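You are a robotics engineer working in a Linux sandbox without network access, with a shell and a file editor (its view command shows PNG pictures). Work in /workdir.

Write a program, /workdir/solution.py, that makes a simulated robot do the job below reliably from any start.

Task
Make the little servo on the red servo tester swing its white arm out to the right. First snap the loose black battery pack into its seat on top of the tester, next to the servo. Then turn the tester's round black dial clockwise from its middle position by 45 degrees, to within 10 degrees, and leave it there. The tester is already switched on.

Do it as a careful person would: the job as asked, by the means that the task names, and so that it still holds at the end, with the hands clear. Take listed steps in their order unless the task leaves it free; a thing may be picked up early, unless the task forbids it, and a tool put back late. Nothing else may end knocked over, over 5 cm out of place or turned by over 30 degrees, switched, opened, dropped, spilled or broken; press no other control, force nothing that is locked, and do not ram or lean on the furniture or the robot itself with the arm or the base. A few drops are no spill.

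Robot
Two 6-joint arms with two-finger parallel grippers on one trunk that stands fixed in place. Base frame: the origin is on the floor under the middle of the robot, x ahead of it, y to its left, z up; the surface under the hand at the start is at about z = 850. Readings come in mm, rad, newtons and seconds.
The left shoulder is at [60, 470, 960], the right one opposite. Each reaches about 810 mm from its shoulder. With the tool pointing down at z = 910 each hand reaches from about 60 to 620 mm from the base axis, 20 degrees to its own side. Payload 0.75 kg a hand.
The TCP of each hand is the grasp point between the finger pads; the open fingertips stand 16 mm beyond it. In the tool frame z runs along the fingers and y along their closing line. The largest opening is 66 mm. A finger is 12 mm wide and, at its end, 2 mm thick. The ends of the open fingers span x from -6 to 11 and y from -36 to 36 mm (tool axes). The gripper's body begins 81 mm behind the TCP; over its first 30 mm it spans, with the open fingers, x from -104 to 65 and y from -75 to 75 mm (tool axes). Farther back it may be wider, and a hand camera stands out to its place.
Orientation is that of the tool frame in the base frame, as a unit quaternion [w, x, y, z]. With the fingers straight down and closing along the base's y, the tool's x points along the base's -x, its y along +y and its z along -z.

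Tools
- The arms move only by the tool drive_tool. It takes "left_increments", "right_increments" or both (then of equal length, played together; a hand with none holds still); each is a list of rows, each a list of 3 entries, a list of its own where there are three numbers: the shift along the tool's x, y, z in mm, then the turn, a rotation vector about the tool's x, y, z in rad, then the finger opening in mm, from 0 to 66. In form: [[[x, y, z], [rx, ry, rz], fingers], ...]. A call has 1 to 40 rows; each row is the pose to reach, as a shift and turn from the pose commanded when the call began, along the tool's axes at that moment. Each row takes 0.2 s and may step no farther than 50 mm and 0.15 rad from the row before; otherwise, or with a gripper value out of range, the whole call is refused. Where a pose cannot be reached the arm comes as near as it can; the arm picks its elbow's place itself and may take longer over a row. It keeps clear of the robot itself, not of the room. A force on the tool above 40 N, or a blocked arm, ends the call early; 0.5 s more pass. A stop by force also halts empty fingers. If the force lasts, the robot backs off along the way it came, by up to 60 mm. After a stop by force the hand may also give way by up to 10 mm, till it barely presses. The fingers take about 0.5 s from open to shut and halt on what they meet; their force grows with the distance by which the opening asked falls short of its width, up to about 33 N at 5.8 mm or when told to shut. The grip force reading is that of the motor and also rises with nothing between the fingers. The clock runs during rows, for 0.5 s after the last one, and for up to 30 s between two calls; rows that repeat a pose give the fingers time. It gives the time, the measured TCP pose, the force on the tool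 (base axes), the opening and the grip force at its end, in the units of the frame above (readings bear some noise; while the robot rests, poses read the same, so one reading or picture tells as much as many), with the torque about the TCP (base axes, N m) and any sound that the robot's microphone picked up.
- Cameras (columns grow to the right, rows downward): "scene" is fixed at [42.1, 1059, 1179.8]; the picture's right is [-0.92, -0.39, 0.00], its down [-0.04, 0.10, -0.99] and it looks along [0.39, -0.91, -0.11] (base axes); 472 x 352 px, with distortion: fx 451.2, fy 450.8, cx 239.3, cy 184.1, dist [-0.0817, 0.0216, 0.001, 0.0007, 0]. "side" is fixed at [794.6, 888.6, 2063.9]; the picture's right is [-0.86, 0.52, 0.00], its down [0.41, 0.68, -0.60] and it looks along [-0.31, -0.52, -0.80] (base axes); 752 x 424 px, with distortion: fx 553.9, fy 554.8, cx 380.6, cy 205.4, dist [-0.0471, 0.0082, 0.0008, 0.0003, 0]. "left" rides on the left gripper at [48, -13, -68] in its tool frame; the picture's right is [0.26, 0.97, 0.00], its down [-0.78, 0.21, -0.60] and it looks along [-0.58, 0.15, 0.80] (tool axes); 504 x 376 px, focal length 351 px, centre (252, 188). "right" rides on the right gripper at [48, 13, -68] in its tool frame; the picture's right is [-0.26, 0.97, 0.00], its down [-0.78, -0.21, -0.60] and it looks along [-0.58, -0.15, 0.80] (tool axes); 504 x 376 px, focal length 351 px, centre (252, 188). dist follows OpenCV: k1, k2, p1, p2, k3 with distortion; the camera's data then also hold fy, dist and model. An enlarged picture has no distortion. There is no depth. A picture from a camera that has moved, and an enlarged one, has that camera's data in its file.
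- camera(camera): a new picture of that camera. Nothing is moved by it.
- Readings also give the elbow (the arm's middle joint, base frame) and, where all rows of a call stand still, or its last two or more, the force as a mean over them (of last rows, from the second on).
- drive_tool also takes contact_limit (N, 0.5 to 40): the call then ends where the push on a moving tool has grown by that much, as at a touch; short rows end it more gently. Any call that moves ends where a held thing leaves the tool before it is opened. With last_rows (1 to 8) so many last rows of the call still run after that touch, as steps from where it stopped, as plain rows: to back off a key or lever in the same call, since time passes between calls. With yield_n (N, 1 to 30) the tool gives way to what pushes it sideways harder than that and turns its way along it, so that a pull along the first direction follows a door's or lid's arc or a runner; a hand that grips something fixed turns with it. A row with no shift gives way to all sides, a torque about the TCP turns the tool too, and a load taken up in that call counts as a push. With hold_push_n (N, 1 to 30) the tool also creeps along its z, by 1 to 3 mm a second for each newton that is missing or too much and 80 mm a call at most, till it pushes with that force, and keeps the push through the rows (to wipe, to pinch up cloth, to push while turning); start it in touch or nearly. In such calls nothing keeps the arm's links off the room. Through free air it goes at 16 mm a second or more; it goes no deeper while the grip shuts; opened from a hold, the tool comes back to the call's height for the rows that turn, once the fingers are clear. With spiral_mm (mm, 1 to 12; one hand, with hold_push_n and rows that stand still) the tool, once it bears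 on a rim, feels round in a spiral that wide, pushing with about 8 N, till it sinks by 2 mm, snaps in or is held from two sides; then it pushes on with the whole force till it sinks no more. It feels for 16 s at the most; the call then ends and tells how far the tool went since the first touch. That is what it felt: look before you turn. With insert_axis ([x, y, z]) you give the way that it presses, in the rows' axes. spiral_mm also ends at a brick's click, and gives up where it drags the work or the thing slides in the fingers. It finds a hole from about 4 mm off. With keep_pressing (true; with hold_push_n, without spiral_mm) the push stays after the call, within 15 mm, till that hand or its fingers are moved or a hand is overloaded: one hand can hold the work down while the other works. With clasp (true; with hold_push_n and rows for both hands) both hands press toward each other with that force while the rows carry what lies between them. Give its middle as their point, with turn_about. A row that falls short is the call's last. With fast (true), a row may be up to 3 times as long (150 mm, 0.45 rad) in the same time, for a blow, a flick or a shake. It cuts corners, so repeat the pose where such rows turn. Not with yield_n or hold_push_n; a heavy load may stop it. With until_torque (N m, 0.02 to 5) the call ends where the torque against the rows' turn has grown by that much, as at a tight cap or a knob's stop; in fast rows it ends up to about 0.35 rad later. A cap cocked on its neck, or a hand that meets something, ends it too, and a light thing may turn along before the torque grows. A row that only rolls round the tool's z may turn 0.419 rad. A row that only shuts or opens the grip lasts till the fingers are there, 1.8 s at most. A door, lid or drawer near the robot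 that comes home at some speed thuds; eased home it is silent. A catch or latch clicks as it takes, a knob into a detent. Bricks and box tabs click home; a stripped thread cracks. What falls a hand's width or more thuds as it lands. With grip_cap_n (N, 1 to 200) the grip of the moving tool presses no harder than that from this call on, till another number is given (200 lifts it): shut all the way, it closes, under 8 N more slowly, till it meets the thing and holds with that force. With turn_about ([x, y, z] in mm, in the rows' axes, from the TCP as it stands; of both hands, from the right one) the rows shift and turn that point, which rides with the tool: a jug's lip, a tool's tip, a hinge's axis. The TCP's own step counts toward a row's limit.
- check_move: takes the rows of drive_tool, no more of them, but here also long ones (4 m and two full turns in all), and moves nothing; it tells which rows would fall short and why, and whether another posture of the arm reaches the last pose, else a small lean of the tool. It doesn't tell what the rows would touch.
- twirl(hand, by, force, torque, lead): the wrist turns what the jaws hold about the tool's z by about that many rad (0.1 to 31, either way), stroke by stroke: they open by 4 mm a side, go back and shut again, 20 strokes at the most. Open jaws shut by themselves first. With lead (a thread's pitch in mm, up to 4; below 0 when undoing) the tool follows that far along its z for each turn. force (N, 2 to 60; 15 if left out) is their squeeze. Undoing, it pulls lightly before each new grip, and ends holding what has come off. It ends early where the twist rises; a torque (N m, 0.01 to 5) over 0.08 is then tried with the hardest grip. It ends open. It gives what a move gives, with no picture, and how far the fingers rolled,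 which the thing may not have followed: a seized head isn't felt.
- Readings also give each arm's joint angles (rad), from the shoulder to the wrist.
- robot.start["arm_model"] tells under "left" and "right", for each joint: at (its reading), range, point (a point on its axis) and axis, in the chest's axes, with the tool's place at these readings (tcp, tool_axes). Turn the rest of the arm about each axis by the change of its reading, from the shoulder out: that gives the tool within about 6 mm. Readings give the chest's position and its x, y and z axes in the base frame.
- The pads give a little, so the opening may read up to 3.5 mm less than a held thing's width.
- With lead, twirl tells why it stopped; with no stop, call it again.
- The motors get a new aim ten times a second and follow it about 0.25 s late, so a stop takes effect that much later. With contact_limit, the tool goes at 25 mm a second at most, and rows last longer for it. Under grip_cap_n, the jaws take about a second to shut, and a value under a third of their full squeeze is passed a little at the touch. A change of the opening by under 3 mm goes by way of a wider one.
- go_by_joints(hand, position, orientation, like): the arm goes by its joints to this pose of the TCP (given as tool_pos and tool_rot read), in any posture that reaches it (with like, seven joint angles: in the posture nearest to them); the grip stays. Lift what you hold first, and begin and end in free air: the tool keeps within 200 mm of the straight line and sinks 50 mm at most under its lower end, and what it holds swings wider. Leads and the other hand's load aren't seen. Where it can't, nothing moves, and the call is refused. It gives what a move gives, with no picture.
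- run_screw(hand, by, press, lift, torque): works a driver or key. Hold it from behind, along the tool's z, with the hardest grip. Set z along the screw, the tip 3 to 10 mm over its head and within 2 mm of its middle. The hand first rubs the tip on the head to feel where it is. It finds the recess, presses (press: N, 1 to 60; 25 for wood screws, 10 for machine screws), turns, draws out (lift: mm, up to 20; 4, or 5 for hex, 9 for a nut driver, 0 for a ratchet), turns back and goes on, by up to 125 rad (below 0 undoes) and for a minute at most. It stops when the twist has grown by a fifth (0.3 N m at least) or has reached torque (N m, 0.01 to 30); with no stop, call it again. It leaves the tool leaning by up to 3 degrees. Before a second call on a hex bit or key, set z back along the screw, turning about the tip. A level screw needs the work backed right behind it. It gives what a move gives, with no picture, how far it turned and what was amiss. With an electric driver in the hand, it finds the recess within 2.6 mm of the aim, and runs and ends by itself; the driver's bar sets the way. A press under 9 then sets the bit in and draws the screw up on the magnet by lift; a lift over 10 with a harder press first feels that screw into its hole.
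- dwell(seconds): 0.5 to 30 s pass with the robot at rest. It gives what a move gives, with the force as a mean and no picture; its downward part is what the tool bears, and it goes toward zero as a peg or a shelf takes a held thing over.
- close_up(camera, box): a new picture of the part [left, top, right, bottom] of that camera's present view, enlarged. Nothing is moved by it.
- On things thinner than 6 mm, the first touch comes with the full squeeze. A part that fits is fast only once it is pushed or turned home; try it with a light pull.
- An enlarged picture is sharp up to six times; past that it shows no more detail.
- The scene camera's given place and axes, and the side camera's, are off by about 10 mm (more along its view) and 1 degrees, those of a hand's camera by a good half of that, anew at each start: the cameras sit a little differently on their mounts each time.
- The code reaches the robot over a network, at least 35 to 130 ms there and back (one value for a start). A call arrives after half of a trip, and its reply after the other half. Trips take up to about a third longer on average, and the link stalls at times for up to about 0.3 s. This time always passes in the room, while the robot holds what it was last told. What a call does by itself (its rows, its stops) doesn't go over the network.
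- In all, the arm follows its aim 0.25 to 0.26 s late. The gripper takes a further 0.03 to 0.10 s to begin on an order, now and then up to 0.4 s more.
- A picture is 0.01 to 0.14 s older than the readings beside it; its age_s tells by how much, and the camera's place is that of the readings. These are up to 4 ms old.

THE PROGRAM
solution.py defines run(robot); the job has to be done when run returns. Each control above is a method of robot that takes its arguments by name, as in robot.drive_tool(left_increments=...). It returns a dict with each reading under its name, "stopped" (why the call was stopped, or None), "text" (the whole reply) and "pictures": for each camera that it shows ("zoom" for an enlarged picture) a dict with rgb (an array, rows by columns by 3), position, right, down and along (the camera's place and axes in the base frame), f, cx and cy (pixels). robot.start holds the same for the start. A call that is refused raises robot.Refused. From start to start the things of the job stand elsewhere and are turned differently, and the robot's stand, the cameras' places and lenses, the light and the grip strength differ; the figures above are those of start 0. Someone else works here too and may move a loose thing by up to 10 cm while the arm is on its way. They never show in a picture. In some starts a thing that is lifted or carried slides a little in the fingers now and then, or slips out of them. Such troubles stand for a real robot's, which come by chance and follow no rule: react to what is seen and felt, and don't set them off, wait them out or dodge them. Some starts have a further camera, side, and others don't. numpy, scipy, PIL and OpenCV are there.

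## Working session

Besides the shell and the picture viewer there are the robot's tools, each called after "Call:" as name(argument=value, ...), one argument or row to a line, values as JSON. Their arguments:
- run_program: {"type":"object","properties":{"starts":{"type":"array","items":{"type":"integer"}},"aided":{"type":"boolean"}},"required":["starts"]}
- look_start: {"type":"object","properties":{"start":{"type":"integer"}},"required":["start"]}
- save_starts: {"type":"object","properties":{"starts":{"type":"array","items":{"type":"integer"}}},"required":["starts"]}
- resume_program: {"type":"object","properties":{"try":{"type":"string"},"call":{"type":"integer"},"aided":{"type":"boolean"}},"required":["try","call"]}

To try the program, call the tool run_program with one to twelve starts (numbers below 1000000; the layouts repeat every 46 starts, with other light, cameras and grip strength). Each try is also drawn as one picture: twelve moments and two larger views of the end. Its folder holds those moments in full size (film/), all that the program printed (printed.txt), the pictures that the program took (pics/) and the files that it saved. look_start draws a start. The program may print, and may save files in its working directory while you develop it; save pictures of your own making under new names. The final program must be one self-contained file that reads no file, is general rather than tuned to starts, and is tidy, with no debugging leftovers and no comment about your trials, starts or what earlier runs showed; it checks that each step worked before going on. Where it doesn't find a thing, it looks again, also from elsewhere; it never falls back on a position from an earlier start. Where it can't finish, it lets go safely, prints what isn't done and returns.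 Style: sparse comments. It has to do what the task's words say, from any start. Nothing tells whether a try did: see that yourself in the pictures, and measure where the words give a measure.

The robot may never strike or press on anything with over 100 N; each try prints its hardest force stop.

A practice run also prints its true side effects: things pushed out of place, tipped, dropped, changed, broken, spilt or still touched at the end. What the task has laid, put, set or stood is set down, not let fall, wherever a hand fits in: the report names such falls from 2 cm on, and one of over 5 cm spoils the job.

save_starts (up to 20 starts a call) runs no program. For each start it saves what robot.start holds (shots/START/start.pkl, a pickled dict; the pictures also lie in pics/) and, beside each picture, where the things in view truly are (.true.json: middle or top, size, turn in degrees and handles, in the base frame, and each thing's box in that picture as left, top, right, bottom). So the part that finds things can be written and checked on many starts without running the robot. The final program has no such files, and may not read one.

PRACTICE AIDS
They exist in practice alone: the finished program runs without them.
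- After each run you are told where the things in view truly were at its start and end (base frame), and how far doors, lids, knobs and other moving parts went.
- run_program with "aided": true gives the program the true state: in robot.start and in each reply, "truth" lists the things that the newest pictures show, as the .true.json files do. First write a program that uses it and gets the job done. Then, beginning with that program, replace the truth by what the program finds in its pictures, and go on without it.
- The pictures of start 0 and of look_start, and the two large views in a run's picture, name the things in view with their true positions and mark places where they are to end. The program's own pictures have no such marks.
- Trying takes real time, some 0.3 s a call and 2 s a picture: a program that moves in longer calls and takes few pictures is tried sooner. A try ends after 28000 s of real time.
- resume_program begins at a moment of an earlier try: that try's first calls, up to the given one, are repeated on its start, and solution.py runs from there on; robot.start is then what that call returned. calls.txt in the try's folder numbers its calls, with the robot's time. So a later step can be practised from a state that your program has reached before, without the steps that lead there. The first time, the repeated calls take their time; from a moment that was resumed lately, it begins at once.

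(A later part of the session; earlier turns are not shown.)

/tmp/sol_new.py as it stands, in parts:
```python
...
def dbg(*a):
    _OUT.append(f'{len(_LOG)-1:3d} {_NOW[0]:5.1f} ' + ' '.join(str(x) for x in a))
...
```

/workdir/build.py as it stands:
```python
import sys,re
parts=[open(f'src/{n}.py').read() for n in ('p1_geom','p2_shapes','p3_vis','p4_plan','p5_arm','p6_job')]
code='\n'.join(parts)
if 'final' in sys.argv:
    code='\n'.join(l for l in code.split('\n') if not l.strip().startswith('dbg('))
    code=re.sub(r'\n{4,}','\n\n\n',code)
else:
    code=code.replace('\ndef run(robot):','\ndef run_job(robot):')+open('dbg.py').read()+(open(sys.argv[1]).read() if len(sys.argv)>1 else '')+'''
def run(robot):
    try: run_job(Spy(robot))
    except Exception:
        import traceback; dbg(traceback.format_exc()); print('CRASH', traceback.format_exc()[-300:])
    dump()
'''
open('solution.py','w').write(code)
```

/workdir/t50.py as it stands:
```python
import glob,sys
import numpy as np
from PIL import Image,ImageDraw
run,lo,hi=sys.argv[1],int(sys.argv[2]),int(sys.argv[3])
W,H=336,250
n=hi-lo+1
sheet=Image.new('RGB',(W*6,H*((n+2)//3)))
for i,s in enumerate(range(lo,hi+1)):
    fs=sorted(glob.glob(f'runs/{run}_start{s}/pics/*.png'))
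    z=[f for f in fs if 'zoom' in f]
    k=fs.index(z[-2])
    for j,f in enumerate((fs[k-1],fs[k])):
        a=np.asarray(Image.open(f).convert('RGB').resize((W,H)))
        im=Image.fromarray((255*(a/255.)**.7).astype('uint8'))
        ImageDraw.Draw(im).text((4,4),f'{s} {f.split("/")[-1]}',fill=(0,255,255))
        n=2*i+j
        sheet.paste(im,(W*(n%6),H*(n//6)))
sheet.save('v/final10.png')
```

View /workdir/v/final10.png

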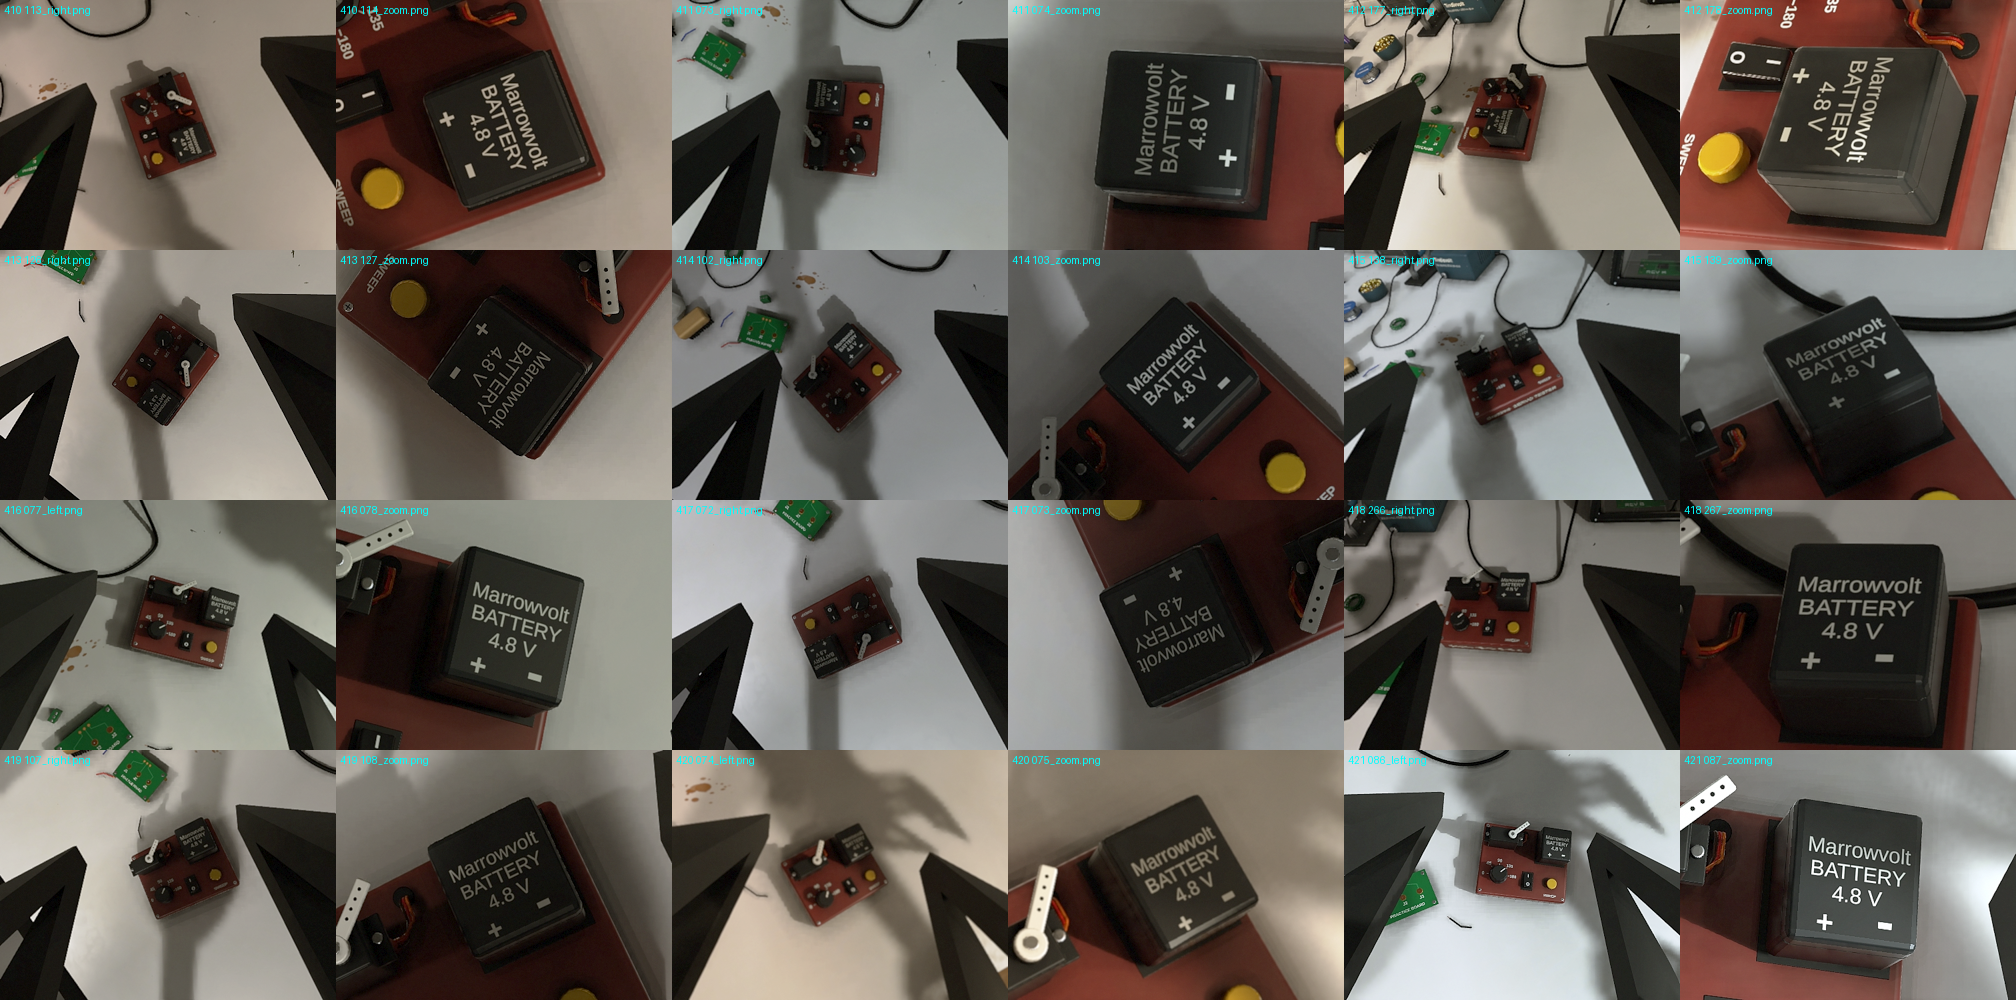

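Call:
run_program(
  starts=[422,423,424,425,426,427,428,429,430,431,432,433],
)

```text
start 422: the program ran to its end; ended at 170 s after 78 calls; force stops 0; side effects: none; picture: runs/038_start422/film.png
truly, at the start (base frame, mm): servo tester middle [589.0, -73.0, 884.0], turned 4.0 degrees; servo angle dial middle [553.0, -100.0, 889.0], turned to -0.0 degrees (shut -90.0, open 90.0); scrap cup middle [550.0, 670.0, 880.0], turned -90.0 degrees; vise crank middle [540.0, 533.0, 886.0], turned to 0.0 degrees (shut 0.0, open 3960.0); battery pack middle [450.0, -250.0, 865.0], turned -90.0 degrees; vise jaw middle [630.0, 535.0, 885.0], slid to 0.0 (shut 0.0, open 44.0); parts dish middle [645.0, 750.0, 867.0], turned -90.0 degrees; printed block middle [555.0, 422.0, 863.0], turned -66.0 degrees; small vise middle [645.0, 535.0, 876.0], turned -90.0 degrees; potentiometer middle [696.0, 624.0, 861.0], turned 40.0 degrees; servo horn middle [559.0, -42.0, 921.0], turned to -0.0 degrees (shut -92.0, open 92.0); parts scale middle [600.0, 900.0, 861.0], turned -90.0 degrees; alcohol dispenser dish middle [550.0, 300.0, 950.0], slid to -0.0 (shut 0.0, open 7.0); servo tester switch middle [597.0, -100.0, 882.0], turned to 12.0 degrees (shut -12.0, open 12.0); alcohol dispenser middle [550.0, 300.0, 894.0], turned -90.0 degrees; sweep button middle [633.0, -98.0, 883.0], slid to -0.0 (shut 0.0, open 3.0)
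truly, at the end (base frame, mm): servo tester middle [559.0, -93.0, 884.0], turned -17.0 degrees; servo angle dial middle [516.0, -105.0, 889.0], turned to 46.1 degrees (shut -90.0, open 90.0); alcohol dispenser dish middle [550.0, 300.0, 950.0], slid to -0.0 (shut 0.0, open 7.0); vise crank middle [540.0, 533.0, 886.0], turned to 0.0 degrees (shut 0.0, open 3960.0); printed block middle [555.0, 422.0, 863.0], turned -66.0 degrees; alcohol dispenser middle [550.0, 300.0, 894.0], turned -90.0 degrees; scrap cup middle [550.0, 670.0, 880.0], turned -90.0 degrees; flux brush middle [538.0, 225.0, 866.0], turned -32.0 degrees; vise jaw middle [630.0, 535.0, 885.0], slid to 0.0 (shut 0.0, open 44.0)
truly, parts that move: servo angle dial turns from -90 (shut) to 90 (open) degrees: -0 at the start, -0 to 46.3 on the way, 46.1 at the end; vise crank turns from 0 (shut) to 3960 (open) degrees: 0 at the start, 0 to 0 on the way, 0 at the end; vise jaw slides from 0 (shut) to 44 (open) mm: 0 at the start, 0 to 0 on the way, 0 at the end; servo horn turns from -92 (shut) to 92 (open) degrees: -0 at the start, -0 to 45.8 on the way, 45.8 at the end; alcohol dispenser dish slides from 0 (shut) to 7 (open) mm: -0 at the start, -0 to -0 on the way, -0 at the end; servo tester switch turns from -12 (shut) to 12 (open) degrees: 12 at the start, 12 to 12 on the way, 12 at the end; sweep button slides from 0 (shut) to 3 (open) mm: -0 at the start, -0 to -0 on the way, -0 at the end; soldering station switch turns from -12 (shut) to 12 (open) degrees: -12 at the start, -12 to -12 on the way, -12 at the end
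Done.

start 423: the program ran to its end; ended at 275 s after 112 calls; force stops 0; side effects: none; picture: runs/038_start423/film.png
truly, at the start (base frame, mm): servo tester middle [600.0, 101.0, 884.0], turned -14.0 degrees; servo angle dial middle [557.0, 87.0, 889.0], turned to -0.0 degrees (shut -90.0, open 90.0); battery pack middle [450.0, -100.0, 865.0], turned -90.0 degrees; jumper wire middle [506.0, 178.0, 852.0], turned 50.0 degrees; servo horn middle [581.0, 140.0, 921.0], turned to -0.0 degrees (shut -92.0, open 92.0); jumper wire middle [529.0, 301.0, 852.0], turned -55.0 degrees; practice board middle [570.0, 240.0, 858.0], turned -86.0 degrees; servo tester switch middle [599.0, 72.0, 882.0], turned to 12.0 degrees (shut -12.0, open 12.0); flux brush middle [538.0, 375.0, 866.0], turned -32.0 degrees; jumper wire middle [569.0, 329.0, 852.0], turned -15.0 degrees; alcohol dispenser dish middle [550.0, 450.0, 950.0], slid to -0.0 (shut 0.0, open 7.0); sweep button middle [634.0, 63.0, 883.0], slid to -0.0 (shut 0.0, open 3.0); three-way terminal block middle [628.0, 265.0, 857.0], turned -62.0 degrees; alcohol dispenser middle [550.0, 450.0, 894.0], turned -90.0 degrees
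truly, at the end (base frame, mm): servo tester middle [581.0, 104.0, 884.0], turned -15.0 degrees; servo angle dial middle [539.0, 91.0, 889.0], turned to 45.8 degrees (shut -90.0, open 90.0); alcohol dispenser dish middle [550.0, 450.0, 950.0], slid to -0.0 (shut 0.0, open 7.0); alcohol dispenser middle [550.0, 450.0, 894.0], turned -90.0 degrees; flux brush middle [538.0, 375.0, 866.0], turned -32.0 degrees; printed block middle [555.0, 572.0, 863.0], turned -66.0 degrees; jumper wire middle [529.0, 301.0, 852.0], turned -55.0 degrees; jumper wire middle [569.0, 329.0, 852.0], turned -15.0 degrees; vise crank middle [540.0, 683.0, 886.0], turned to 0.0 degrees (shut 0.0, open 3960.0); practice board middle [570.0, 240.0, 858.0], turned -86.0 degrees
truly, parts that move: servo angle dial turns from -90 (shut) to 90 (open) degrees: -0 at the start, -0.1 to 45.9 on the way, 45.8 at the end; servo horn turns from -92 (shut) to 92 (open) degrees: -0 at the start, -0 to 45.6 on the way, 45.6 at the end; servo tester switch turns from -12 (shut) to 12 (open) degrees: 12 at the start, 12 to 12 on the way, 12 at the end; alcohol dispenser dish slides from 0 (shut) to 7 (open) mm: -0 at the start, -0 to -0 on the way, -0 at the end; sweep button slides from 0 (shut) to 3 (open) mm: -0 at the start, -0 to -0 on the way, -0 at the end; vise crank turns from 0 (shut) to 3960 (open) degrees: 0 at the start, 0 to 0 on the way, 0 at the end; relays drawer slides from 0 (shut) to 118 (open) mm: 0 at the start, 0 to 0 on the way, 0 at the end; soldering station switch turns from -12 (shut) to 12 (open) degrees: -12 at the start, -12 to -12 on the way, -12 at the end
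Done.

start 424: the program ran to its end; ended at 221 s after 105 calls; force stops 1, the hardest at 40 N; side effects: none; picture: runs/038_start424/film.png
truly, at the start (base frame, mm): servo tester middle [637.0, 134.0, 884.0], turned 154.0 degrees; servo angle dial middle [682.0, 139.0, 889.0], turned to -0.0 degrees (shut -90.0, open 90.0); battery pack middle [500.0, -50.0, 865.0], turned -90.0 degrees; jumper wire middle [556.0, 228.0, 852.0], turned 50.0 degrees; sweep button middle [612.0, 177.0, 883.0], slid to -0.0 (shut 0.0, open 3.0); servo horn middle [647.0, 91.0, 921.0], turned to -0.0 degrees (shut -92.0, open 92.0); servo tester switch middle [644.0, 162.0, 882.0], turned to 12.0 degrees (shut -12.0, open 12.0); jumper wire middle [579.0, 351.0, 852.0], turned -55.0 degrees; practice board middle [620.0, 290.0, 858.0], turned -86.0 degrees; flux brush middle [588.0, 425.0, 866.0], turned -32.0 degrees; jumper wire middle [619.0, 379.0, 852.0], turned -15.0 degrees
truly, at the end (base frame, mm): servo tester middle [639.0, 137.0, 884.0], turned 156.0 degrees; servo angle dial middle [683.0, 143.0, 889.0], turned to 43.8 degrees (shut -90.0, open 90.0); alcohol dispenser dish middle [600.0, 500.0, 950.0], slid to -0.0 (shut 0.0, open 7.0); flux brush middle [588.0, 425.0, 866.0], turned -32.0 degrees; jumper wire middle [579.0, 351.0, 852.0], turned -55.0 degrees; jumper wire middle [619.0, 379.0, 852.0], turned -15.0 degrees
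truly, parts that move: servo angle dial turns from -90 (shut) to 90 (open) degrees: -0 at the start, -0.1 to 43.8 on the way, 43.8 at the end; sweep button slides from 0 (shut) to 3 (open) mm: -0 at the start, -0 to -0 on the way, -0 at the end; servo horn turns from -92 (shut) to 92 (open) degrees: -0 at the start, -0 to 43.6 on the way, 43.6 at the end; servo tester switch turns from -12 (shut) to 12 (open) degrees: 12 at the start, 12 to 12 on the way, 12 at the end; alcohol dispenser dish slides from 0 (shut) to 7 (open) mm: -0 at the start, -0 to -0 on the way, -0 at the end; third-lowest-row far-left drawer slides from 0 (shut) to 118 (open) mm: 0 at the start, 0 to 0 on the way, 0 at the end; second-lowest-row far-left drawer slides from 0 (shut) to 118 (open) mm: 0 at the start, 0 to 0 on the way, 0 at the end; bottom-row far-left drawer slides from 0 (shut) to 118 (open) mm: 0 at the start, 0 to 0 on the way, 0 at the end
Done.

start 425: the program ran to its end; ended at 194 s after 91 calls; force stops 0; side effects: none; picture: runs/038_start425/film.png
truly, at the start (base frame, mm): servo tester middle [639.0, 182.0, 884.0], turned 174.0 degrees; servo angle dial middle [679.0, 202.0, 889.0], turned to -0.0 degrees (shut -90.0, open 90.0); battery pack middle [450.0, 100.0, 865.0], turned -90.0 degrees; jumper wire middle [506.0, 378.0, 852.0], turned 50.0 degrees; sweep button middle [600.0, 214.0, 883.0], slid to -0.0 (shut 0.0, open 3.0); practice board middle [570.0, 440.0, 858.0], turned -86.0 degrees; servo tester switch middle [636.0, 210.0, 882.0], turned to 12.0 degrees (shut -12.0, open 12.0); servo horn middle [663.0, 146.0, 921.0], turned to -0.0 degrees (shut -92.0, open 92.0); jumper wire middle [528.0, 502.0, 852.0], turned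 -55.0 degrees; three-way terminal block middle [628.0, 465.0, 857.0], turned -62.0 degrees
truly, at the end (base frame, mm): servo tester middle [638.0, 183.0, 884.0], turned 174.0 degrees; servo angle dial middle [679.0, 202.0, 889.0], turned to 43.4 degrees (shut -90.0, open 90.0); alcohol dispenser dish middle [550.0, 650.0, 950.0], slid to -0.0 (shut 0.0, open 7.0); flux brush middle [538.0, 575.0, 866.0], turned -32.0 degrees; practice board middle [570.0, 440.0, 858.0], turned -86.0 degrees; alcohol dispenser middle [550.0, 650.0, 894.0], turned -90.0 degrees; three-way terminal block middle [628.0, 465.0, 857.0], turned -62.0 degrees
truly, parts that move: servo angle dial turns from -90 (shut) to 90 (open) degrees: -0 at the start, -0.4 to 43.6 on the way, 43.4 at the end; sweep button slides from 0 (shut) to 3 (open) mm: -0 at the start, -0 to -0 on the way, -0 at the end; servo tester switch turns from -12 (shut) to 12 (open) degrees: 12 at the start, 12 to 12 on the way, 12 at the end; servo horn turns from -92 (shut) to 92 (open) degrees: -0 at the start, -0 to 43.3 on the way, 43.3 at the end; alcohol dispenser dish slides from 0 (shut) to 7 (open) mm: -0 at the start, -0 to -0 on the way, -0 at the end; caps drawer slides from 0 (shut) to 118 (open) mm: 0 at the start, 0 to 0 on the way, 0 at the end; fifth-lowest-row fourth-from-left drawer slides from 0 (shut) to 118 (open) mm: 0 at the start, 0 to 0 on the way, 0 at the end; fourth-lowest-row far-left drawer slides from 0 (shut) to 118 (open) mm: 0 at the start, 0 to 0 on the way, 0 at the end
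Done.

start 426: the program ran to its end; ended at 1190 s after 524 calls; force stops 34, the hardest at 40 N; side effects: none; picture: runs/038_start426/film.png
truly, at the start (base frame, mm): servo tester middle [633.0, -85.0, 884.0], turned 40.0 degrees; servo angle dial middle [619.0, -128.0, 889.0], turned to -0.0 degrees (shut -90.0, open 90.0); battery pack middle [450.0, -250.0, 865.0], turned -90.0 degrees; jumper wire middle [506.0, 28.0, 852.0], turned 50.0 degrees; jumper wire middle [528.0, 152.0, 852.0], turned -55.0 degrees; servo horn middle [590.0, -77.0, 921.0], turned to -0.0 degrees (shut -92.0, open 92.0); practice board middle [570.0, 90.0, 858.0], turned -86.0 degrees; flux brush middle [538.0, 225.0, 866.0], turned -32.0 degrees; jumper wire middle [569.0, 179.0, 852.0], turned -15.0 degrees; alcohol dispenser dish middle [550.0, 300.0, 950.0], slid to -0.0 (shut 0.0, open 7.0); three-way terminal block middle [628.0, 115.0, 857.0], turned -62.0 degrees; servo tester switch middle [656.0, -102.0, 882.0], turned to 12.0 degrees (shut -12.0, open 12.0); alcohol dispenser middle [550.0, 300.0, 894.0], turned -90.0 degrees; sweep button middle [683.0, -79.0, 883.0], slid to -0.0 (shut 0.0, open 3.0)
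truly, at the end (base frame, mm): servo tester middle [627.0, -74.0, 884.0], turned 42.0 degrees; servo angle dial middle [615.0, -117.0, 889.0], turned to 43.2 degrees (shut -90.0, open 90.0); alcohol dispenser dish middle [550.0, 300.0, 950.0], slid to -0.0 (shut 0.0, open 7.0); vise crank middle [540.0, 533.0, 886.0], turned to 0.0 degrees (shut 0.0, open 3960.0); alcohol dispenser middle [550.0, 300.0, 894.0], turned -90.0 degrees; scrap cup middle [550.0, 670.0, 880.0], turned -90.0 degrees; vise jaw middle [630.0, 535.0, 885.0], slid to 0.0 (shut 0.0, open 44.0); flux brush middle [538.0, 225.0, 866.0], turned -32.0 degrees
truly, parts that move: servo angle dial turns from -90 (shut) to 90 (open) degrees: -0 at the start, -0 to 49.7 on the way, 43.2 at the end; servo horn turns from -92 (shut) to 92 (open) degrees: -0 at the start, -0 to 49.5 on the way, 43.5 at the end; alcohol dispenser dish slides from 0 (shut) to 7 (open) mm: -0 at the start, -0 to -0 on the way, -0 at the end; servo tester switch turns from -12 (shut) to 12 (open) degrees: 12 at the start, 12 to 12 on the way, 12 at the end; sweep button slides from 0 (shut) to 3 (open) mm: -0 at the start, -0 to -0 on the way, -0 at the end; vise crank turns from 0 (shut) to 3960 (open) degrees: 0 at the start, 0 to 0 on the way, 0 at the end; vise jaw slides from 0 (shut) to 44 (open) mm: 0 at the start, 0 to 0 on the way, 0 at the end; fifth-lowest-row far-left drawer slides from 0 (shut) to 118 (open) mm: 0 at the start, 0 to 0 on the way, 0 at the end
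Done.

start 427: the program ran to its end; ended at 210 s after 105 calls; force stops 0; side effects: none; picture: runs/038_start427/film.png
truly, at the start (base frame, mm): servo tester middle [607.0, 149.0, 884.0], turned 126.0 degrees; servo angle dial middle [649.0, 132.0, 889.0], turned to -0.0 degrees (shut -90.0, open 90.0); jumper wire middle [506.0, 278.0, 852.0], turned 50.0 degrees; practice board middle [570.0, 340.0, 858.0], turned -86.0 degrees; jumper wire middle [529.0, 401.0, 852.0], turned -55.0 degrees; battery pack middle [450.0, 0.0, 865.0], turned -90.0 degrees; sweep button middle [605.0, 199.0, 883.0], slid to -0.0 (shut 0.0, open 3.0); flux brush middle [538.0, 475.0, 866.0], turned -32.0 degrees; jumper wire middle [569.0, 429.0, 852.0], turned -15.0 degrees; alcohol dispenser dish middle [550.0, 550.0, 950.0], slid to -0.0 (shut 0.0, open 7.0); three-way terminal block middle [628.0, 365.0, 857.0], turned -62.0 degrees; servo horn middle [596.0, 106.0, 921.0], turned to -0.0 degrees (shut -92.0, open 92.0); servo tester switch middle [626.0, 170.0, 882.0], turned to 12.0 degrees (shut -12.0, open 12.0); alcohol dispenser middle [550.0, 550.0, 894.0], turned -90.0 degrees; tied wire coil middle [695.0, 468.0, 855.0], turned -50.0 degrees; soldering iron cord middle [722.0, 470.0, 859.0]
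truly, at the end (base frame, mm): servo tester middle [604.0, 151.0, 884.0], turned 127.0 degrees; servo angle dial middle [646.0, 136.0, 889.0], turned to 47.5 degrees (shut -90.0, open 90.0); alcohol dispenser dish middle [550.0, 550.0, 950.0], slid to -0.0 (shut 0.0, open 7.0); flux brush middle [538.0, 475.0, 866.0], turned -32.0 degrees; alcohol dispenser middle [550.0, 550.0, 894.0], turned -90.0 degrees; jumper wire middle [569.0, 429.0, 852.0], turned -15.0 degrees; jumper wire middle [506.0, 278.0, 852.0], turned 50.0 degrees; practice board middle [570.0, 340.0, 858.0], turned -86.0 degrees; printed block middle [555.0, 672.0, 863.0], turned -66.0 degrees; three-way terminal block middle [628.0, 365.0, 857.0], turned -62.0 degrees
truly, parts that move: servo angle dial turns from -90 (shut) to 90 (open) degrees: -0 at the start, -0.4 to 47.5 on the way, 47.5 at the end; sweep button slides from 0 (shut) to 3 (open) mm: -0 at the start, -0 to -0 on the way, -0 at the end; alcohol dispenser dish slides from 0 (shut) to 7 (open) mm: -0 at the start, -0 to -0 on the way, -0 at the end; servo horn turns from -92 (shut) to 92 (open) degrees: -0 at the start, -0 to 46.9 on the way, 46.9 at the end; servo tester switch turns from -12 (shut) to 12 (open) degrees: 12 at the start, 12 to 12 on the way, 12 at the end; gears drawer slides from 0 (shut) to 118 (open) mm: 0 at the start, 0 to 0 on the way, 0 at the end; terminals drawer slides from 0 (shut) to 118 (open) mm: 0 at the start, 0 to 0 on the way, 0 at the end; relays drawer slides from 0 (shut) to 118 (open) mm: 0 at the start, 0 to 0 on the way, 0 at the end
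Done.

start 428: the program ran to its end; ended at 203 s after 103 calls; force stops 0; side effects: none; picture: runs/038_start428/film.png
truly, at the start (base frame, mm): servo tester middle [636.0, -94.0, 884.0], turned -106.0 degrees; servo angle dial middle [624.0, -51.0, 889.0], turned to -0.0 degrees (shut -90.0, open 90.0); battery pack middle [450.0, -250.0, 865.0], turned -90.0 degrees; jumper wire middle [506.0, 28.0, 852.0], turned 50.0 degrees; jumper wire middle [528.0, 152.0, 852.0], turned -55.0 degrees; practice board middle [570.0, 90.0, 858.0], turned -86.0 degrees; flux brush middle [538.0, 225.0, 866.0], turned -32.0 degrees; sweep button middle [597.0, -126.0, 883.0], slid to -0.0 (shut 0.0, open 3.0); alcohol dispenser dish middle [550.0, 300.0, 950.0], slid to -0.0 (shut 0.0, open 7.0); jumper wire middle [569.0, 179.0, 852.0], turned -15.0 degrees; servo tester switch middle [608.0, -92.0, 882.0], turned to 12.0 degrees (shut -12.0, open 12.0); alcohol dispenser middle [550.0, 300.0, 894.0], turned -90.0 degrees; three-way terminal block middle [628.0, 115.0, 857.0], turned -62.0 degrees; servo horn middle [676.0, -77.0, 921.0], turned to -0.0 degrees (shut -92.0, open 92.0)
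truly, at the end (base frame, mm): servo tester middle [632.0, -90.0, 884.0], turned -113.0 degrees; servo angle dial middle [625.0, -45.0, 889.0], turned to 47.7 degrees (shut -90.0, open 90.0); alcohol dispenser dish middle [550.0, 300.0, 950.0], slid to -0.0 (shut 0.0, open 7.0); vise crank middle [540.0, 533.0, 886.0], turned to 0.0 degrees (shut 0.0, open 3960.0); printed block middle [555.0, 422.0, 863.0], turned -66.0 degrees; alcohol dispenser middle [550.0, 300.0, 894.0], turned -90.0 degrees; scrap cup middle [550.0, 670.0, 880.0], turned -90.0 degrees; vise jaw middle [630.0, 535.0, 885.0], slid to 0.0 (shut 0.0, open 44.0); flux brush middle [538.0, 225.0, 866.0], turned -32.0 degrees
truly, parts that move: servo angle dial turns from -90 (shut) to 90 (open) degrees: -0 at the start, -0.8 to 47.9 on the way, 47.7 at the end; sweep button slides from 0 (shut) to 3 (open) mm: -0 at the start, -0 to -0 on the way, -0 at the end; alcohol dispenser dish slides from 0 (shut) to 7 (open) mm: -0 at the start, -0 to -0 on the way, -0 at the end; servo tester switch turns from -12 (shut) to 12 (open) degrees: 12 at the start, 12 to 12 on the way, 12 at the end; servo horn turns from -92 (shut) to 92 (open) degrees: -0 at the start, -0.4 to 47.7 on the way, 47.7 at the end; vise crank turns from 0 (shut) to 3960 (open) degrees: 0 at the start, 0 to 0 on the way, 0 at the end; vise jaw slides from 0 (shut) to 44 (open) mm: 0 at the start, 0 to 0 on the way, 0 at the end; second-lowest-row far-left drawer slides from 0 (shut) to 118 (open) mm: 0 at the start, 0 to 0 on the way, 0 at the end
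Done.

start 429: the program ran to its end; ended at 274 s after 122 calls; force stops 0; side effects: none; picture: runs/038_start429/film.png
truly, at the start (base frame, mm): servo tester middle [627.0, -69.0, 884.0], turned 67.0 degrees; servo angle dial middle [634.0, -113.0, 889.0], turned to -0.0 degrees (shut -90.0, open 90.0); battery pack middle [450.0, -250.0, 865.0], turned -90.0 degrees; jumper wire middle [506.0, 28.0, 852.0], turned 50.0 degrees; servo horn middle [585.0, -82.0, 921.0], turned to -0.0 degrees (shut -92.0, open 92.0); jumper wire middle [529.0, 151.0, 852.0], turned -55.0 degrees; practice board middle [570.0, 90.0, 858.0], turned -86.0 degrees; flux brush middle [538.0, 225.0, 866.0], turned -32.0 degrees; alcohol dispenser dish middle [550.0, 300.0, 950.0], slid to -0.0 (shut 0.0, open 7.0); jumper wire middle [569.0, 179.0, 852.0], turned -15.0 degrees; servo tester switch middle [655.0, -74.0, 882.0], turned to 12.0 degrees (shut -12.0, open 12.0); alcohol dispenser middle [550.0, 300.0, 894.0], turned -90.0 degrees; three-way terminal block middle [628.0, 115.0, 857.0], turned -62.0 degrees; sweep button middle [669.0, -41.0, 883.0], slid to -0.0 (shut 0.0, open 3.0)
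truly, at the end (base frame, mm): servo tester middle [625.0, -68.0, 884.0], turned 67.0 degrees; servo angle dial middle [633.0, -112.0, 889.0], turned to 43.0 degrees (shut -90.0, open 90.0)
truly, parts that move: servo angle dial turns from -90 (shut) to 90 (open) degrees: -0 at the start, -0 to 43 on the way, 43 at the end; servo horn turns from -92 (shut) to 92 (open) degrees: -0 at the start, -0 to 42.5 on the way, 42.5 at the end; alcohol dispenser dish slides from 0 (shut) to 7 (open) mm: -0 at the start, -0 to -0 on the way, -0 at the end; servo tester switch turns from -12 (shut) to 12 (open) degrees: 12 at the start, 12 to 12 on the way, 12 at the end; sweep button slides from 0 (shut) to 3 (open) mm: -0 at the start, -0 to -0 on the way, -0 at the end; soldering station switch turns from -12 (shut) to 12 (open) degrees: -12 at the start, -12 to -12 on the way, -12 at the end; fourth-lowest-row far-left drawer slides from 0 (shut) to 118 (open) mm: 0 at the start, 0 to 0 on the way, 0 at the end; third-lowest-row far-left drawer slides from 0 (shut) to 118 (open) mm: 0 at the start, 0 to 0 on the way, 0 at the end
Done.

start 430: the program ran to its end; ended at 313 s after 131 calls; force stops 0; side effects: none; picture: runs/038_start430/film.png
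truly, at the start (base frame, mm): servo tester middle [532.0, 6.0, 884.0], turned 122.0 degrees; servo angle dial middle [572.0, -14.0, 889.0], turned to -0.0 degrees (shut -90.0, open 90.0); battery pack middle [450.0, -150.0, 865.0], turned -90.0 degrees; servo horn middle [518.0, -35.0, 921.0], turned to -0.0 degrees (shut -92.0, open 92.0); jumper wire middle [506.0, 128.0, 852.0], turned 50.0 degrees; sweep button middle [534.0, 56.0, 883.0], slid to -0.0 (shut 0.0, open 3.0); servo tester switch middle [553.0, 26.0, 882.0], turned to 12.0 degrees (shut -12.0, open 12.0); jumper wire middle [528.0, 252.0, 852.0], turned -55.0 degrees; practice board middle [570.0, 190.0, 858.0], turned -86.0 degrees; flux brush middle [538.0, 325.0, 866.0], turned -32.0 degrees; jumper wire middle [569.0, 279.0, 852.0], turned -15.0 degrees; alcohol dispenser dish middle [550.0, 400.0, 950.0], slid to -0.0 (shut 0.0, open 7.0); three-way terminal block middle [628.0, 215.0, 857.0], turned -62.0 degrees; alcohol dispenser middle [550.0, 400.0, 894.0], turned -90.0 degrees
truly, at the end (base frame, mm): servo tester middle [525.0, 11.0, 884.0], turned 127.0 degrees; servo angle dial middle [567.0, -5.0, 889.0], turned to 46.5 degrees (shut -90.0, open 90.0); alcohol dispenser dish middle [550.0, 400.0, 950.0], slid to -0.0 (shut 0.0, open 7.0); alcohol dispenser middle [550.0, 400.0, 894.0], turned -90.0 degrees; flux brush middle [538.0, 325.0, 866.0], turned -32.0 degrees; vise crank middle [540.0, 633.0, 886.0], turned to 0.0 degrees (shut 0.0, open 3960.0)
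truly, parts that move: servo angle dial turns from -90 (shut) to 90 (open) degrees: -0 at the start, -0.8 to 46.6 on the way, 46.5 at the end; servo horn turns from -92 (shut) to 92 (open) degrees: -0 at the start, -0.4 to 46.4 on the way, 46.4 at the end; sweep button slides from 0 (shut) to 3 (open) mm: -0 at the start, -0 to -0 on the way, -0 at the end; servo tester switch turns from -12 (shut) to 12 (open) degrees: 12 at the start, 12 to 12 on the way, 12 at the end; alcohol dispenser dish slides from 0 (shut) to 7 (open) mm: -0 at the start, -0 to -0 on the way, -0 at the end; vise crank turns from 0 (shut) to 3960 (open) degrees: 0 at the start, 0 to 0 on the way, 0 at the end
Done.

start 431: the program ran to its end; ended at 529 s after 209 calls; force stops 5, the hardest at 40 N; side effects: none; picture: runs/038_start431/film.png
truly, at the start (base frame, mm): servo tester middle [651.0, 163.0, 884.0], turned -8.0 degrees; servo angle dial middle [610.0, 144.0, 889.0], turned to -0.0 degrees (shut -90.0, open 90.0); battery pack middle [450.0, 0.0, 865.0], turned -90.0 degrees; jumper wire middle [506.0, 278.0, 852.0], turned 50.0 degrees; servo horn middle [628.0, 200.0, 921.0], turned to -0.0 degrees (shut -92.0, open 92.0); practice board middle [570.0, 340.0, 858.0], turned -86.0 degrees; jumper wire middle [529.0, 401.0, 852.0], turned -55.0 degrees; servo tester switch middle [653.0, 134.0, 882.0], turned to 12.0 degrees (shut -12.0, open 12.0)
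truly, at the end (base frame, mm): servo tester middle [628.0, 174.0, 884.0], turned -8.0 degrees; servo angle dial middle [587.0, 156.0, 889.0], turned to 44.6 degrees (shut -90.0, open 90.0); flux brush middle [538.0, 475.0, 866.0], turned -32.0 degrees; jumper wire middle [529.0, 401.0, 852.0], turned -55.0 degrees; jumper wire middle [506.0, 278.0, 852.0], turned 50.0 degrees; practice board middle [570.0, 340.0, 858.0], turned -86.0 degrees
truly, parts that move: servo angle dial turns from -90 (shut) to 90 (open) degrees: -0 at the start, -0.3 to 44.6 on the way, 44.6 at the end; servo horn turns from -92 (shut) to 92 (open) degrees: -0 at the start, -0 to 44.1 on the way, 44.1 at the end; servo tester switch turns from -12 (shut) to 12 (open) degrees: 12 at the start, 12 to 12 on the way, 12 at the end; alcohol dispenser dish slides from 0 (shut) to 7 (open) mm: -0 at the start, -0 to -0 on the way, -0 at the end; sweep button slides from 0 (shut) to 3 (open) mm: -0 at the start, -0 to -0 on the way, -0 at the end; fifth-lowest-row far-left drawer slides from 0 (shut) to 118 (open) mm: 0 at the start, 0 to 0 on the way, 0 at the end; fourth-lowest-row far-left drawer slides from 0 (shut) to 118 (open) mm: 0 at the start, 0 to 0 on the way, 0 at the end; soldering station switch turns from -12 (shut) to 12 (open) degrees: -12 at the start, -12 to -12 on the way, -12 at the end
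Done.

start 432: the program ran to its end; ended at 320 s after 139 calls; force stops 0; side effects: none; picture: runs/038_start432/film.png
truly, at the start (base frame, mm): servo tester middle [544.0, -58.0, 884.0], turned 174.0 degrees; servo angle dial middle [584.0, -38.0, 889.0], turned to -0.0 degrees (shut -90.0, open 90.0); battery pack middle [500.0, -200.0, 865.0], turned -90.0 degrees; servo horn middle [568.0, -95.0, 921.0], turned to -0.0 degrees (shut -92.0, open 92.0); sweep button middle [505.0, -26.0, 883.0], slid to -0.0 (shut 0.0, open 3.0); servo tester switch middle [541.0, -30.0, 882.0], turned to 12.0 degrees (shut -12.0, open 12.0); jumper wire middle [556.0, 78.0, 852.0], turned 50.0 degrees; jumper wire middle [579.0, 201.0, 852.0], turned -55.0 degrees; practice board middle [620.0, 140.0, 858.0], turned -86.0 degrees; flux brush middle [588.0, 275.0, 866.0], turned -32.0 degrees; alcohol dispenser dish middle [600.0, 350.0, 950.0], slid to -0.0 (shut 0.0, open 7.0); jumper wire middle [619.0, 229.0, 852.0], turned -15.0 degrees
truly, at the end (base frame, mm): servo tester middle [546.0, -55.0, 884.0], turned 175.0 degrees; servo angle dial middle [586.0, -35.0, 889.0], turned to 46.9 degrees (shut -90.0, open 90.0); alcohol dispenser dish middle [600.0, 350.0, 950.0], slid to -0.0 (shut 0.0, open 7.0); alcohol dispenser middle [600.0, 350.0, 894.0], turned -90.0 degrees; vise crank middle [590.0, 583.0, 886.0], turned to 0.0 degrees (shut 0.0, open 3960.0); printed block middle [605.0, 472.0, 863.0], turned -66.0 degrees; flux brush middle [588.0, 275.0, 866.0], turned -32.0 degrees
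truly, parts that move: servo angle dial turns from -90 (shut) to 90 (open) degrees: -0 at the start, -0.1 to 46.9 on the way, 46.9 at the end; servo horn turns from -92 (shut) to 92 (open) degrees: -0 at the start, -0 to 46.4 on the way, 46.4 at the end; sweep button slides from 0 (shut) to 3 (open) mm: -0 at the start, -0 to -0 on the way, -0 at the end; servo tester switch turns from -12 (shut) to 12 (open) degrees: 12 at the start, 12 to 12 on the way, 12 at the end; alcohol dispenser dish slides from 0 (shut) to 7 (open) mm: -0 at the start, -0 to -0 on the way, -0 at the end; vise crank turns from 0 (shut) to 3960 (open) degrees: 0 at the start, 0 to 0 on the way, 0 at the end
Done.

start 433: the program ran to its end; ended at 129 s after 64 calls; force stops 0; side effects: none; picture: runs/038_start433/film.png
truly, at the start (base frame, mm): servo tester middle [559.0, -78.0, 884.0], turned -89.0 degrees; servo angle dial middle [534.0, -41.0, 889.0], turned to -0.0 degrees (shut -90.0, open 90.0); battery pack middle [450.0, -200.0, 865.0], turned -90.0 degrees; sweep button middle [532.0, -121.0, 883.0], slid to -0.0 (shut 0.0, open 3.0); servo tester switch middle [531.0, -85.0, 882.0], turned to 12.0 degrees (shut -12.0, open 12.0); jumper wire middle [506.0, 78.0, 852.0], turned 50.0 degrees; servo horn middle [592.0, -49.0, 921.0], turned to -0.0 degrees (shut -92.0, open 92.0); jumper wire middle [528.0, 202.0, 852.0], turned -55.0 degrees; practice board middle [570.0, 140.0, 858.0], turned -86.0 degrees; flux brush middle [538.0, 275.0, 866.0], turned -32.0 degrees; jumper wire middle [569.0, 229.0, 852.0], turned -15.0 degrees; alcohol dispenser dish middle [550.0, 350.0, 950.0], slid to -0.0 (shut 0.0, open 7.0); three-way terminal block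 middle [628.0, 165.0, 857.0], turned -62.0 degrees; alcohol dispenser middle [550.0, 350.0, 894.0], turned -90.0 degrees
truly, at the end (base frame, mm): servo tester middle [559.0, -79.0, 884.0], turned -89.0 degrees; servo angle dial middle [535.0, -41.0, 889.0], turned to 45.3 degrees (shut -90.0, open 90.0); alcohol dispenser dish middle [550.0, 350.0, 950.0], slid to -0.0 (shut 0.0, open 7.0); alcohol dispenser middle [550.0, 350.0, 894.0], turned -90.0 degrees; vise crank middle [540.0, 583.0, 886.0], turned to 0.0 degrees (shut 0.0, open 3960.0); printed block middle [555.0, 472.0, 863.0], turned -66.0 degrees; flux brush middle [538.0, 275.0, 866.0], turned -32.0 degrees; vise jaw middle [630.0, 585.0, 885.0], slid to 0.0 (shut 0.0, open 44.0)
truly, parts that move: servo angle dial turns from -90 (shut) to 90 (open) degrees: -0 at the start, -0.4 to 45.3 on the way, 45.3 at the end; sweep button slides from 0 (shut) to 3 (open) mm: -0 at the start, -0 to -0 on the way, -0 at the end; servo tester switch turns from -12 (shut) to 12 (open) degrees: 12 at the start, 12 to 12 on the way, 12 at the end; servo horn turns from -92 (shut) to 92 (open) degrees: -0 at the start, -0 to 45.1 on the way, 45.1 at the end; alcohol dispenser dish slides from 0 (shut) to 7 (open) mm: -0 at the start, -0 to -0 on the way, -0 at the end; vise crank turns from 0 (shut) to 3960 (open) degrees: 0 at the start, 0 to 0 on the way, 0 at the end; vise jaw slides from 0 (shut) to 44 (open) mm: 0 at the start, 0 to 0 on the way, 0 at the end
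Done.
```

```bash
cd /workdir; python3 t50.py 038 422 433; cat d.sh; cat dbg.py | head -70; grep -v "drive_tool$\|camera$\|close_up$\|go_by_joints$" runs/038_start426/calls.txt | cut -c1-160 | head -50
```

```text
#!/bin/bash
# d.sh RUN [extra grep -v pattern]
grep -v "      miss\|    fingers${2:+\\|$2}" runs/$1/dbg.txt | grep '^ *[0-9]' | sed 's/  */ /g; s/\[ /[/g; s/\. / /g; s/\.\]/]/g' | cut -c1-${W:-150}

import pickle as _pk, re as _re
np.set_printoptions(suppress=True, linewidth=170, precision=2, legacy='1.25')
_LOG = []
_OUT = []
_NOW = [0]
def dbg(*a):
    _OUT.append(f'{len(_LOG)-1:3d} {_NOW[0]:5.1f} ' + ' '.join(str(x) for x in a))
def show(T):
    return f"{T[:3,3].round(1)} r{degrees(rotvec(T)).round(1)}"
class Spy:
    def __init__(s, robot):
        s.r = robot; s.start = robot.start; s.Refused = robot.Refused; _LOG.append(('start', {}, robot.start))
    def __getattr__(s, name):
        def call(**k):
            r = getattr(s.r, name)(**k)
            _LOG.append((name, k, r if name in ('camera', 'close_up') else {a: b for a, b in r.items() if a != 'pictures'}))
            _NOW[0] = r.get('time_s', _NOW[0])
            extra = [l for l in r['text'].split('\n') if not _re.match(r'(left|right)[_ ]|chest|time_s|taken|stops so far|[\d.]+ times', l)]
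            if extra: dbg('  #', name, extra)
            return r
        return call
def dump():
    _pk.dump(_LOG, open('log.pkl', 'wb')); open('dbg.txt', 'w').write('\n'.join(_OUT) + '\n')
```

View /workdir/runs/038_start426/film.png

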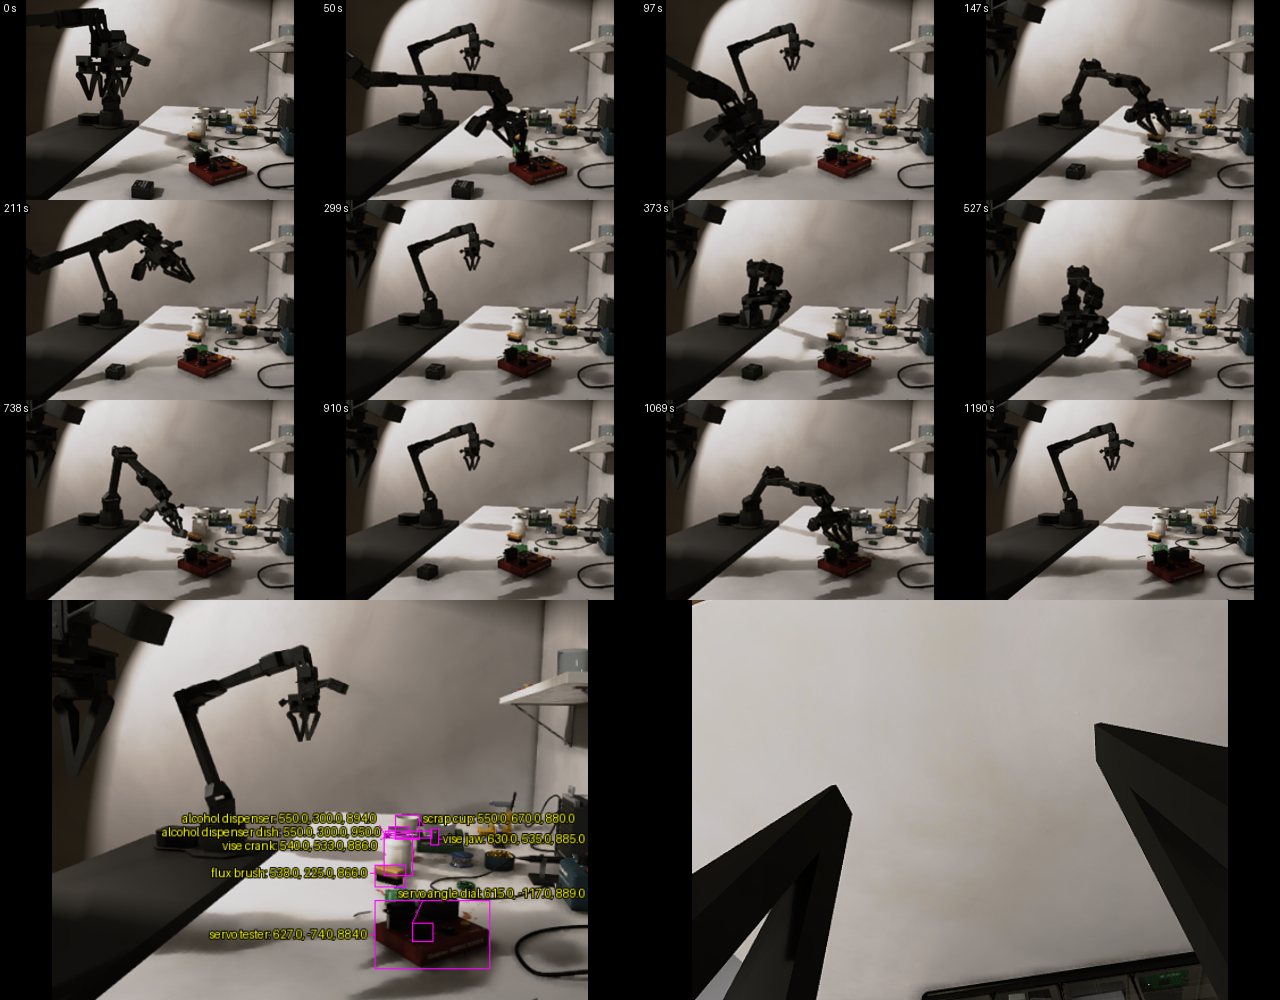

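```bash
cd /workdir; python3 build.py; grep -c "dbg(" solution.py
```

```text
31
```

Call:
run_program(
  starts=[426,431],
)

```text
start 426: the program ran to its end; ended at 807 s after 347 calls; force stops 11, the hardest at 40 N; side effects: none; picture: runs/039_start426/film.png
truly, at the start (base frame, mm): servo tester middle [633.0, -85.0, 884.0], turned 40.0 degrees; servo angle dial middle [619.0, -128.0, 889.0], turned to -0.0 degrees (shut -90.0, open 90.0); battery pack middle [450.0, -250.0, 865.0], turned -90.0 degrees; jumper wire middle [506.0, 28.0, 852.0], turned 50.0 degrees; jumper wire middle [528.0, 152.0, 852.0], turned -55.0 degrees; servo horn middle [590.0, -77.0, 921.0], turned to -0.0 degrees (shut -92.0, open 92.0); practice board middle [570.0, 90.0, 858.0], turned -86.0 degrees; flux brush middle [538.0, 225.0, 866.0], turned -32.0 degrees; jumper wire middle [569.0, 179.0, 852.0], turned -15.0 degrees; alcohol dispenser dish middle [550.0, 300.0, 950.0], slid to -0.0 (shut 0.0, open 7.0); three-way terminal block middle [628.0, 115.0, 857.0], turned -62.0 degrees; servo tester switch middle [656.0, -102.0, 882.0], turned to 12.0 degrees (shut -12.0, open 12.0); alcohol dispenser middle [550.0, 300.0, 894.0], turned -90.0 degrees; sweep button middle [683.0, -79.0, 883.0], slid to -0.0 (shut 0.0, open 3.0)
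truly, at the end (base frame, mm): servo tester middle [631.0, -79.0, 884.0], turned 42.0 degrees; servo angle dial middle [619.0, -122.0, 889.0], turned to 47.1 degrees (shut -90.0, open 90.0); alcohol dispenser dish middle [550.0, 300.0, 950.0], slid to -0.0 (shut 0.0, open 7.0); vise crank middle [540.0, 533.0, 886.0], turned to 0.0 degrees (shut 0.0, open 3960.0); alcohol dispenser middle [550.0, 300.0, 894.0], turned -90.0 degrees; flux brush middle [538.0, 225.0, 866.0], turned -32.0 degrees; scrap cup middle [550.0, 670.0, 880.0], turned -90.0 degrees; vise jaw middle [630.0, 535.0, 885.0], slid to 0.0 (shut 0.0, open 44.0)
truly, parts that move: servo angle dial turns from -90 (shut) to 90 (open) degrees: -0 at the start, -0 to 47.3 on the way, 47.1 at the end; servo horn turns from -92 (shut) to 92 (open) degrees: -0 at the start, -0 to 47.1 on the way, 47.1 at the end; alcohol dispenser dish slides from 0 (shut) to 7 (open) mm: -0 at the start, -0 to -0 on the way, -0 at the end; servo tester switch turns from -12 (shut) to 12 (open) degrees: 12 at the start, 12 to 12 on the way, 12 at the end; sweep button slides from 0 (shut) to 3 (open) mm: -0 at the start, -0 to -0 on the way, -0 at the end; vise crank turns from 0 (shut) to 3960 (open) degrees: 0 at the start, 0 to 0 on the way, 0 at the end; vise jaw slides from 0 (shut) to 44 (open) mm: 0 at the start, 0 to 0 on the way, 0 at the end; relays drawer slides from 0 (shut) to 118 (open) mm: 0 at the start, 0 to 0 on the way, 0 at the end
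Setback: stopped in row 3 (left hand): the force on the tool passed its limit a
Setback: stopped in row 4 (left hand): the force on the tool passed its limit a
Setback: the pack slipped out of the fingers
Setback: a pose is out of the left arm's reach
Done.

start 431: the program ran to its end; ended at 262 s after 102 calls; force stops 1, the hardest at 40 N; side effects: none; picture: runs/039_start431/film.png
truly, at the start (base frame, mm): servo tester middle [651.0, 163.0, 884.0], turned -8.0 degrees; servo angle dial middle [610.0, 144.0, 889.0], turned to -0.0 degrees (shut -90.0, open 90.0); battery pack middle [450.0, 0.0, 865.0], turned -90.0 degrees; jumper wire middle [506.0, 278.0, 852.0], turned 50.0 degrees; servo horn middle [628.0, 200.0, 921.0], turned to -0.0 degrees (shut -92.0, open 92.0); practice board middle [570.0, 340.0, 858.0], turned -86.0 degrees; jumper wire middle [529.0, 401.0, 852.0], turned -55.0 degrees; servo tester switch middle [653.0, 134.0, 882.0], turned to 12.0 degrees (shut -12.0, open 12.0)
truly, at the end (base frame, mm): servo tester middle [632.0, 172.0, 884.0], turned -9.0 degrees; servo angle dial middle [591.0, 155.0, 889.0], turned to 43.3 degrees (shut -90.0, open 90.0); flux brush middle [538.0, 475.0, 866.0], turned -32.0 degrees; jumper wire middle [529.0, 401.0, 852.0], turned -55.0 degrees; jumper wire middle [506.0, 278.0, 852.0], turned 50.0 degrees; practice board middle [570.0, 340.0, 858.0], turned -86.0 degrees
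truly, parts that move: servo angle dial turns from -90 (shut) to 90 (open) degrees: -0 at the start, -0.7 to 43.5 on the way, 43.3 at the end; servo horn turns from -92 (shut) to 92 (open) degrees: -0 at the start, -0.5 to 43.3 on the way, 43.3 at the end; servo tester switch turns from -12 (shut) to 12 (open) degrees: 12 at the start, 12 to 12 on the way, 12 at the end; alcohol dispenser dish slides from 0 (shut) to 7 (open) mm: -0 at the start, -0 to -0 on the way, -0 at the end; sweep button slides from 0 (shut) to 3 (open) mm: -0 at the start, -0 to -0 on the way, -0 at the end; fifth-lowest-row far-left drawer slides from 0 (shut) to 118 (open) mm: 0 at the start, 0 to 0 on the way, 0 at the end; fourth-lowest-row far-left drawer slides from 0 (shut) to 118 (open) mm: 0 at the start, 0 to 0 on the way, 0 at the end; soldering station switch turns from -12 (shut) to 12 (open) degrees: -12 at the start, -12 to -12 on the way, -12 at the end
Done.
```

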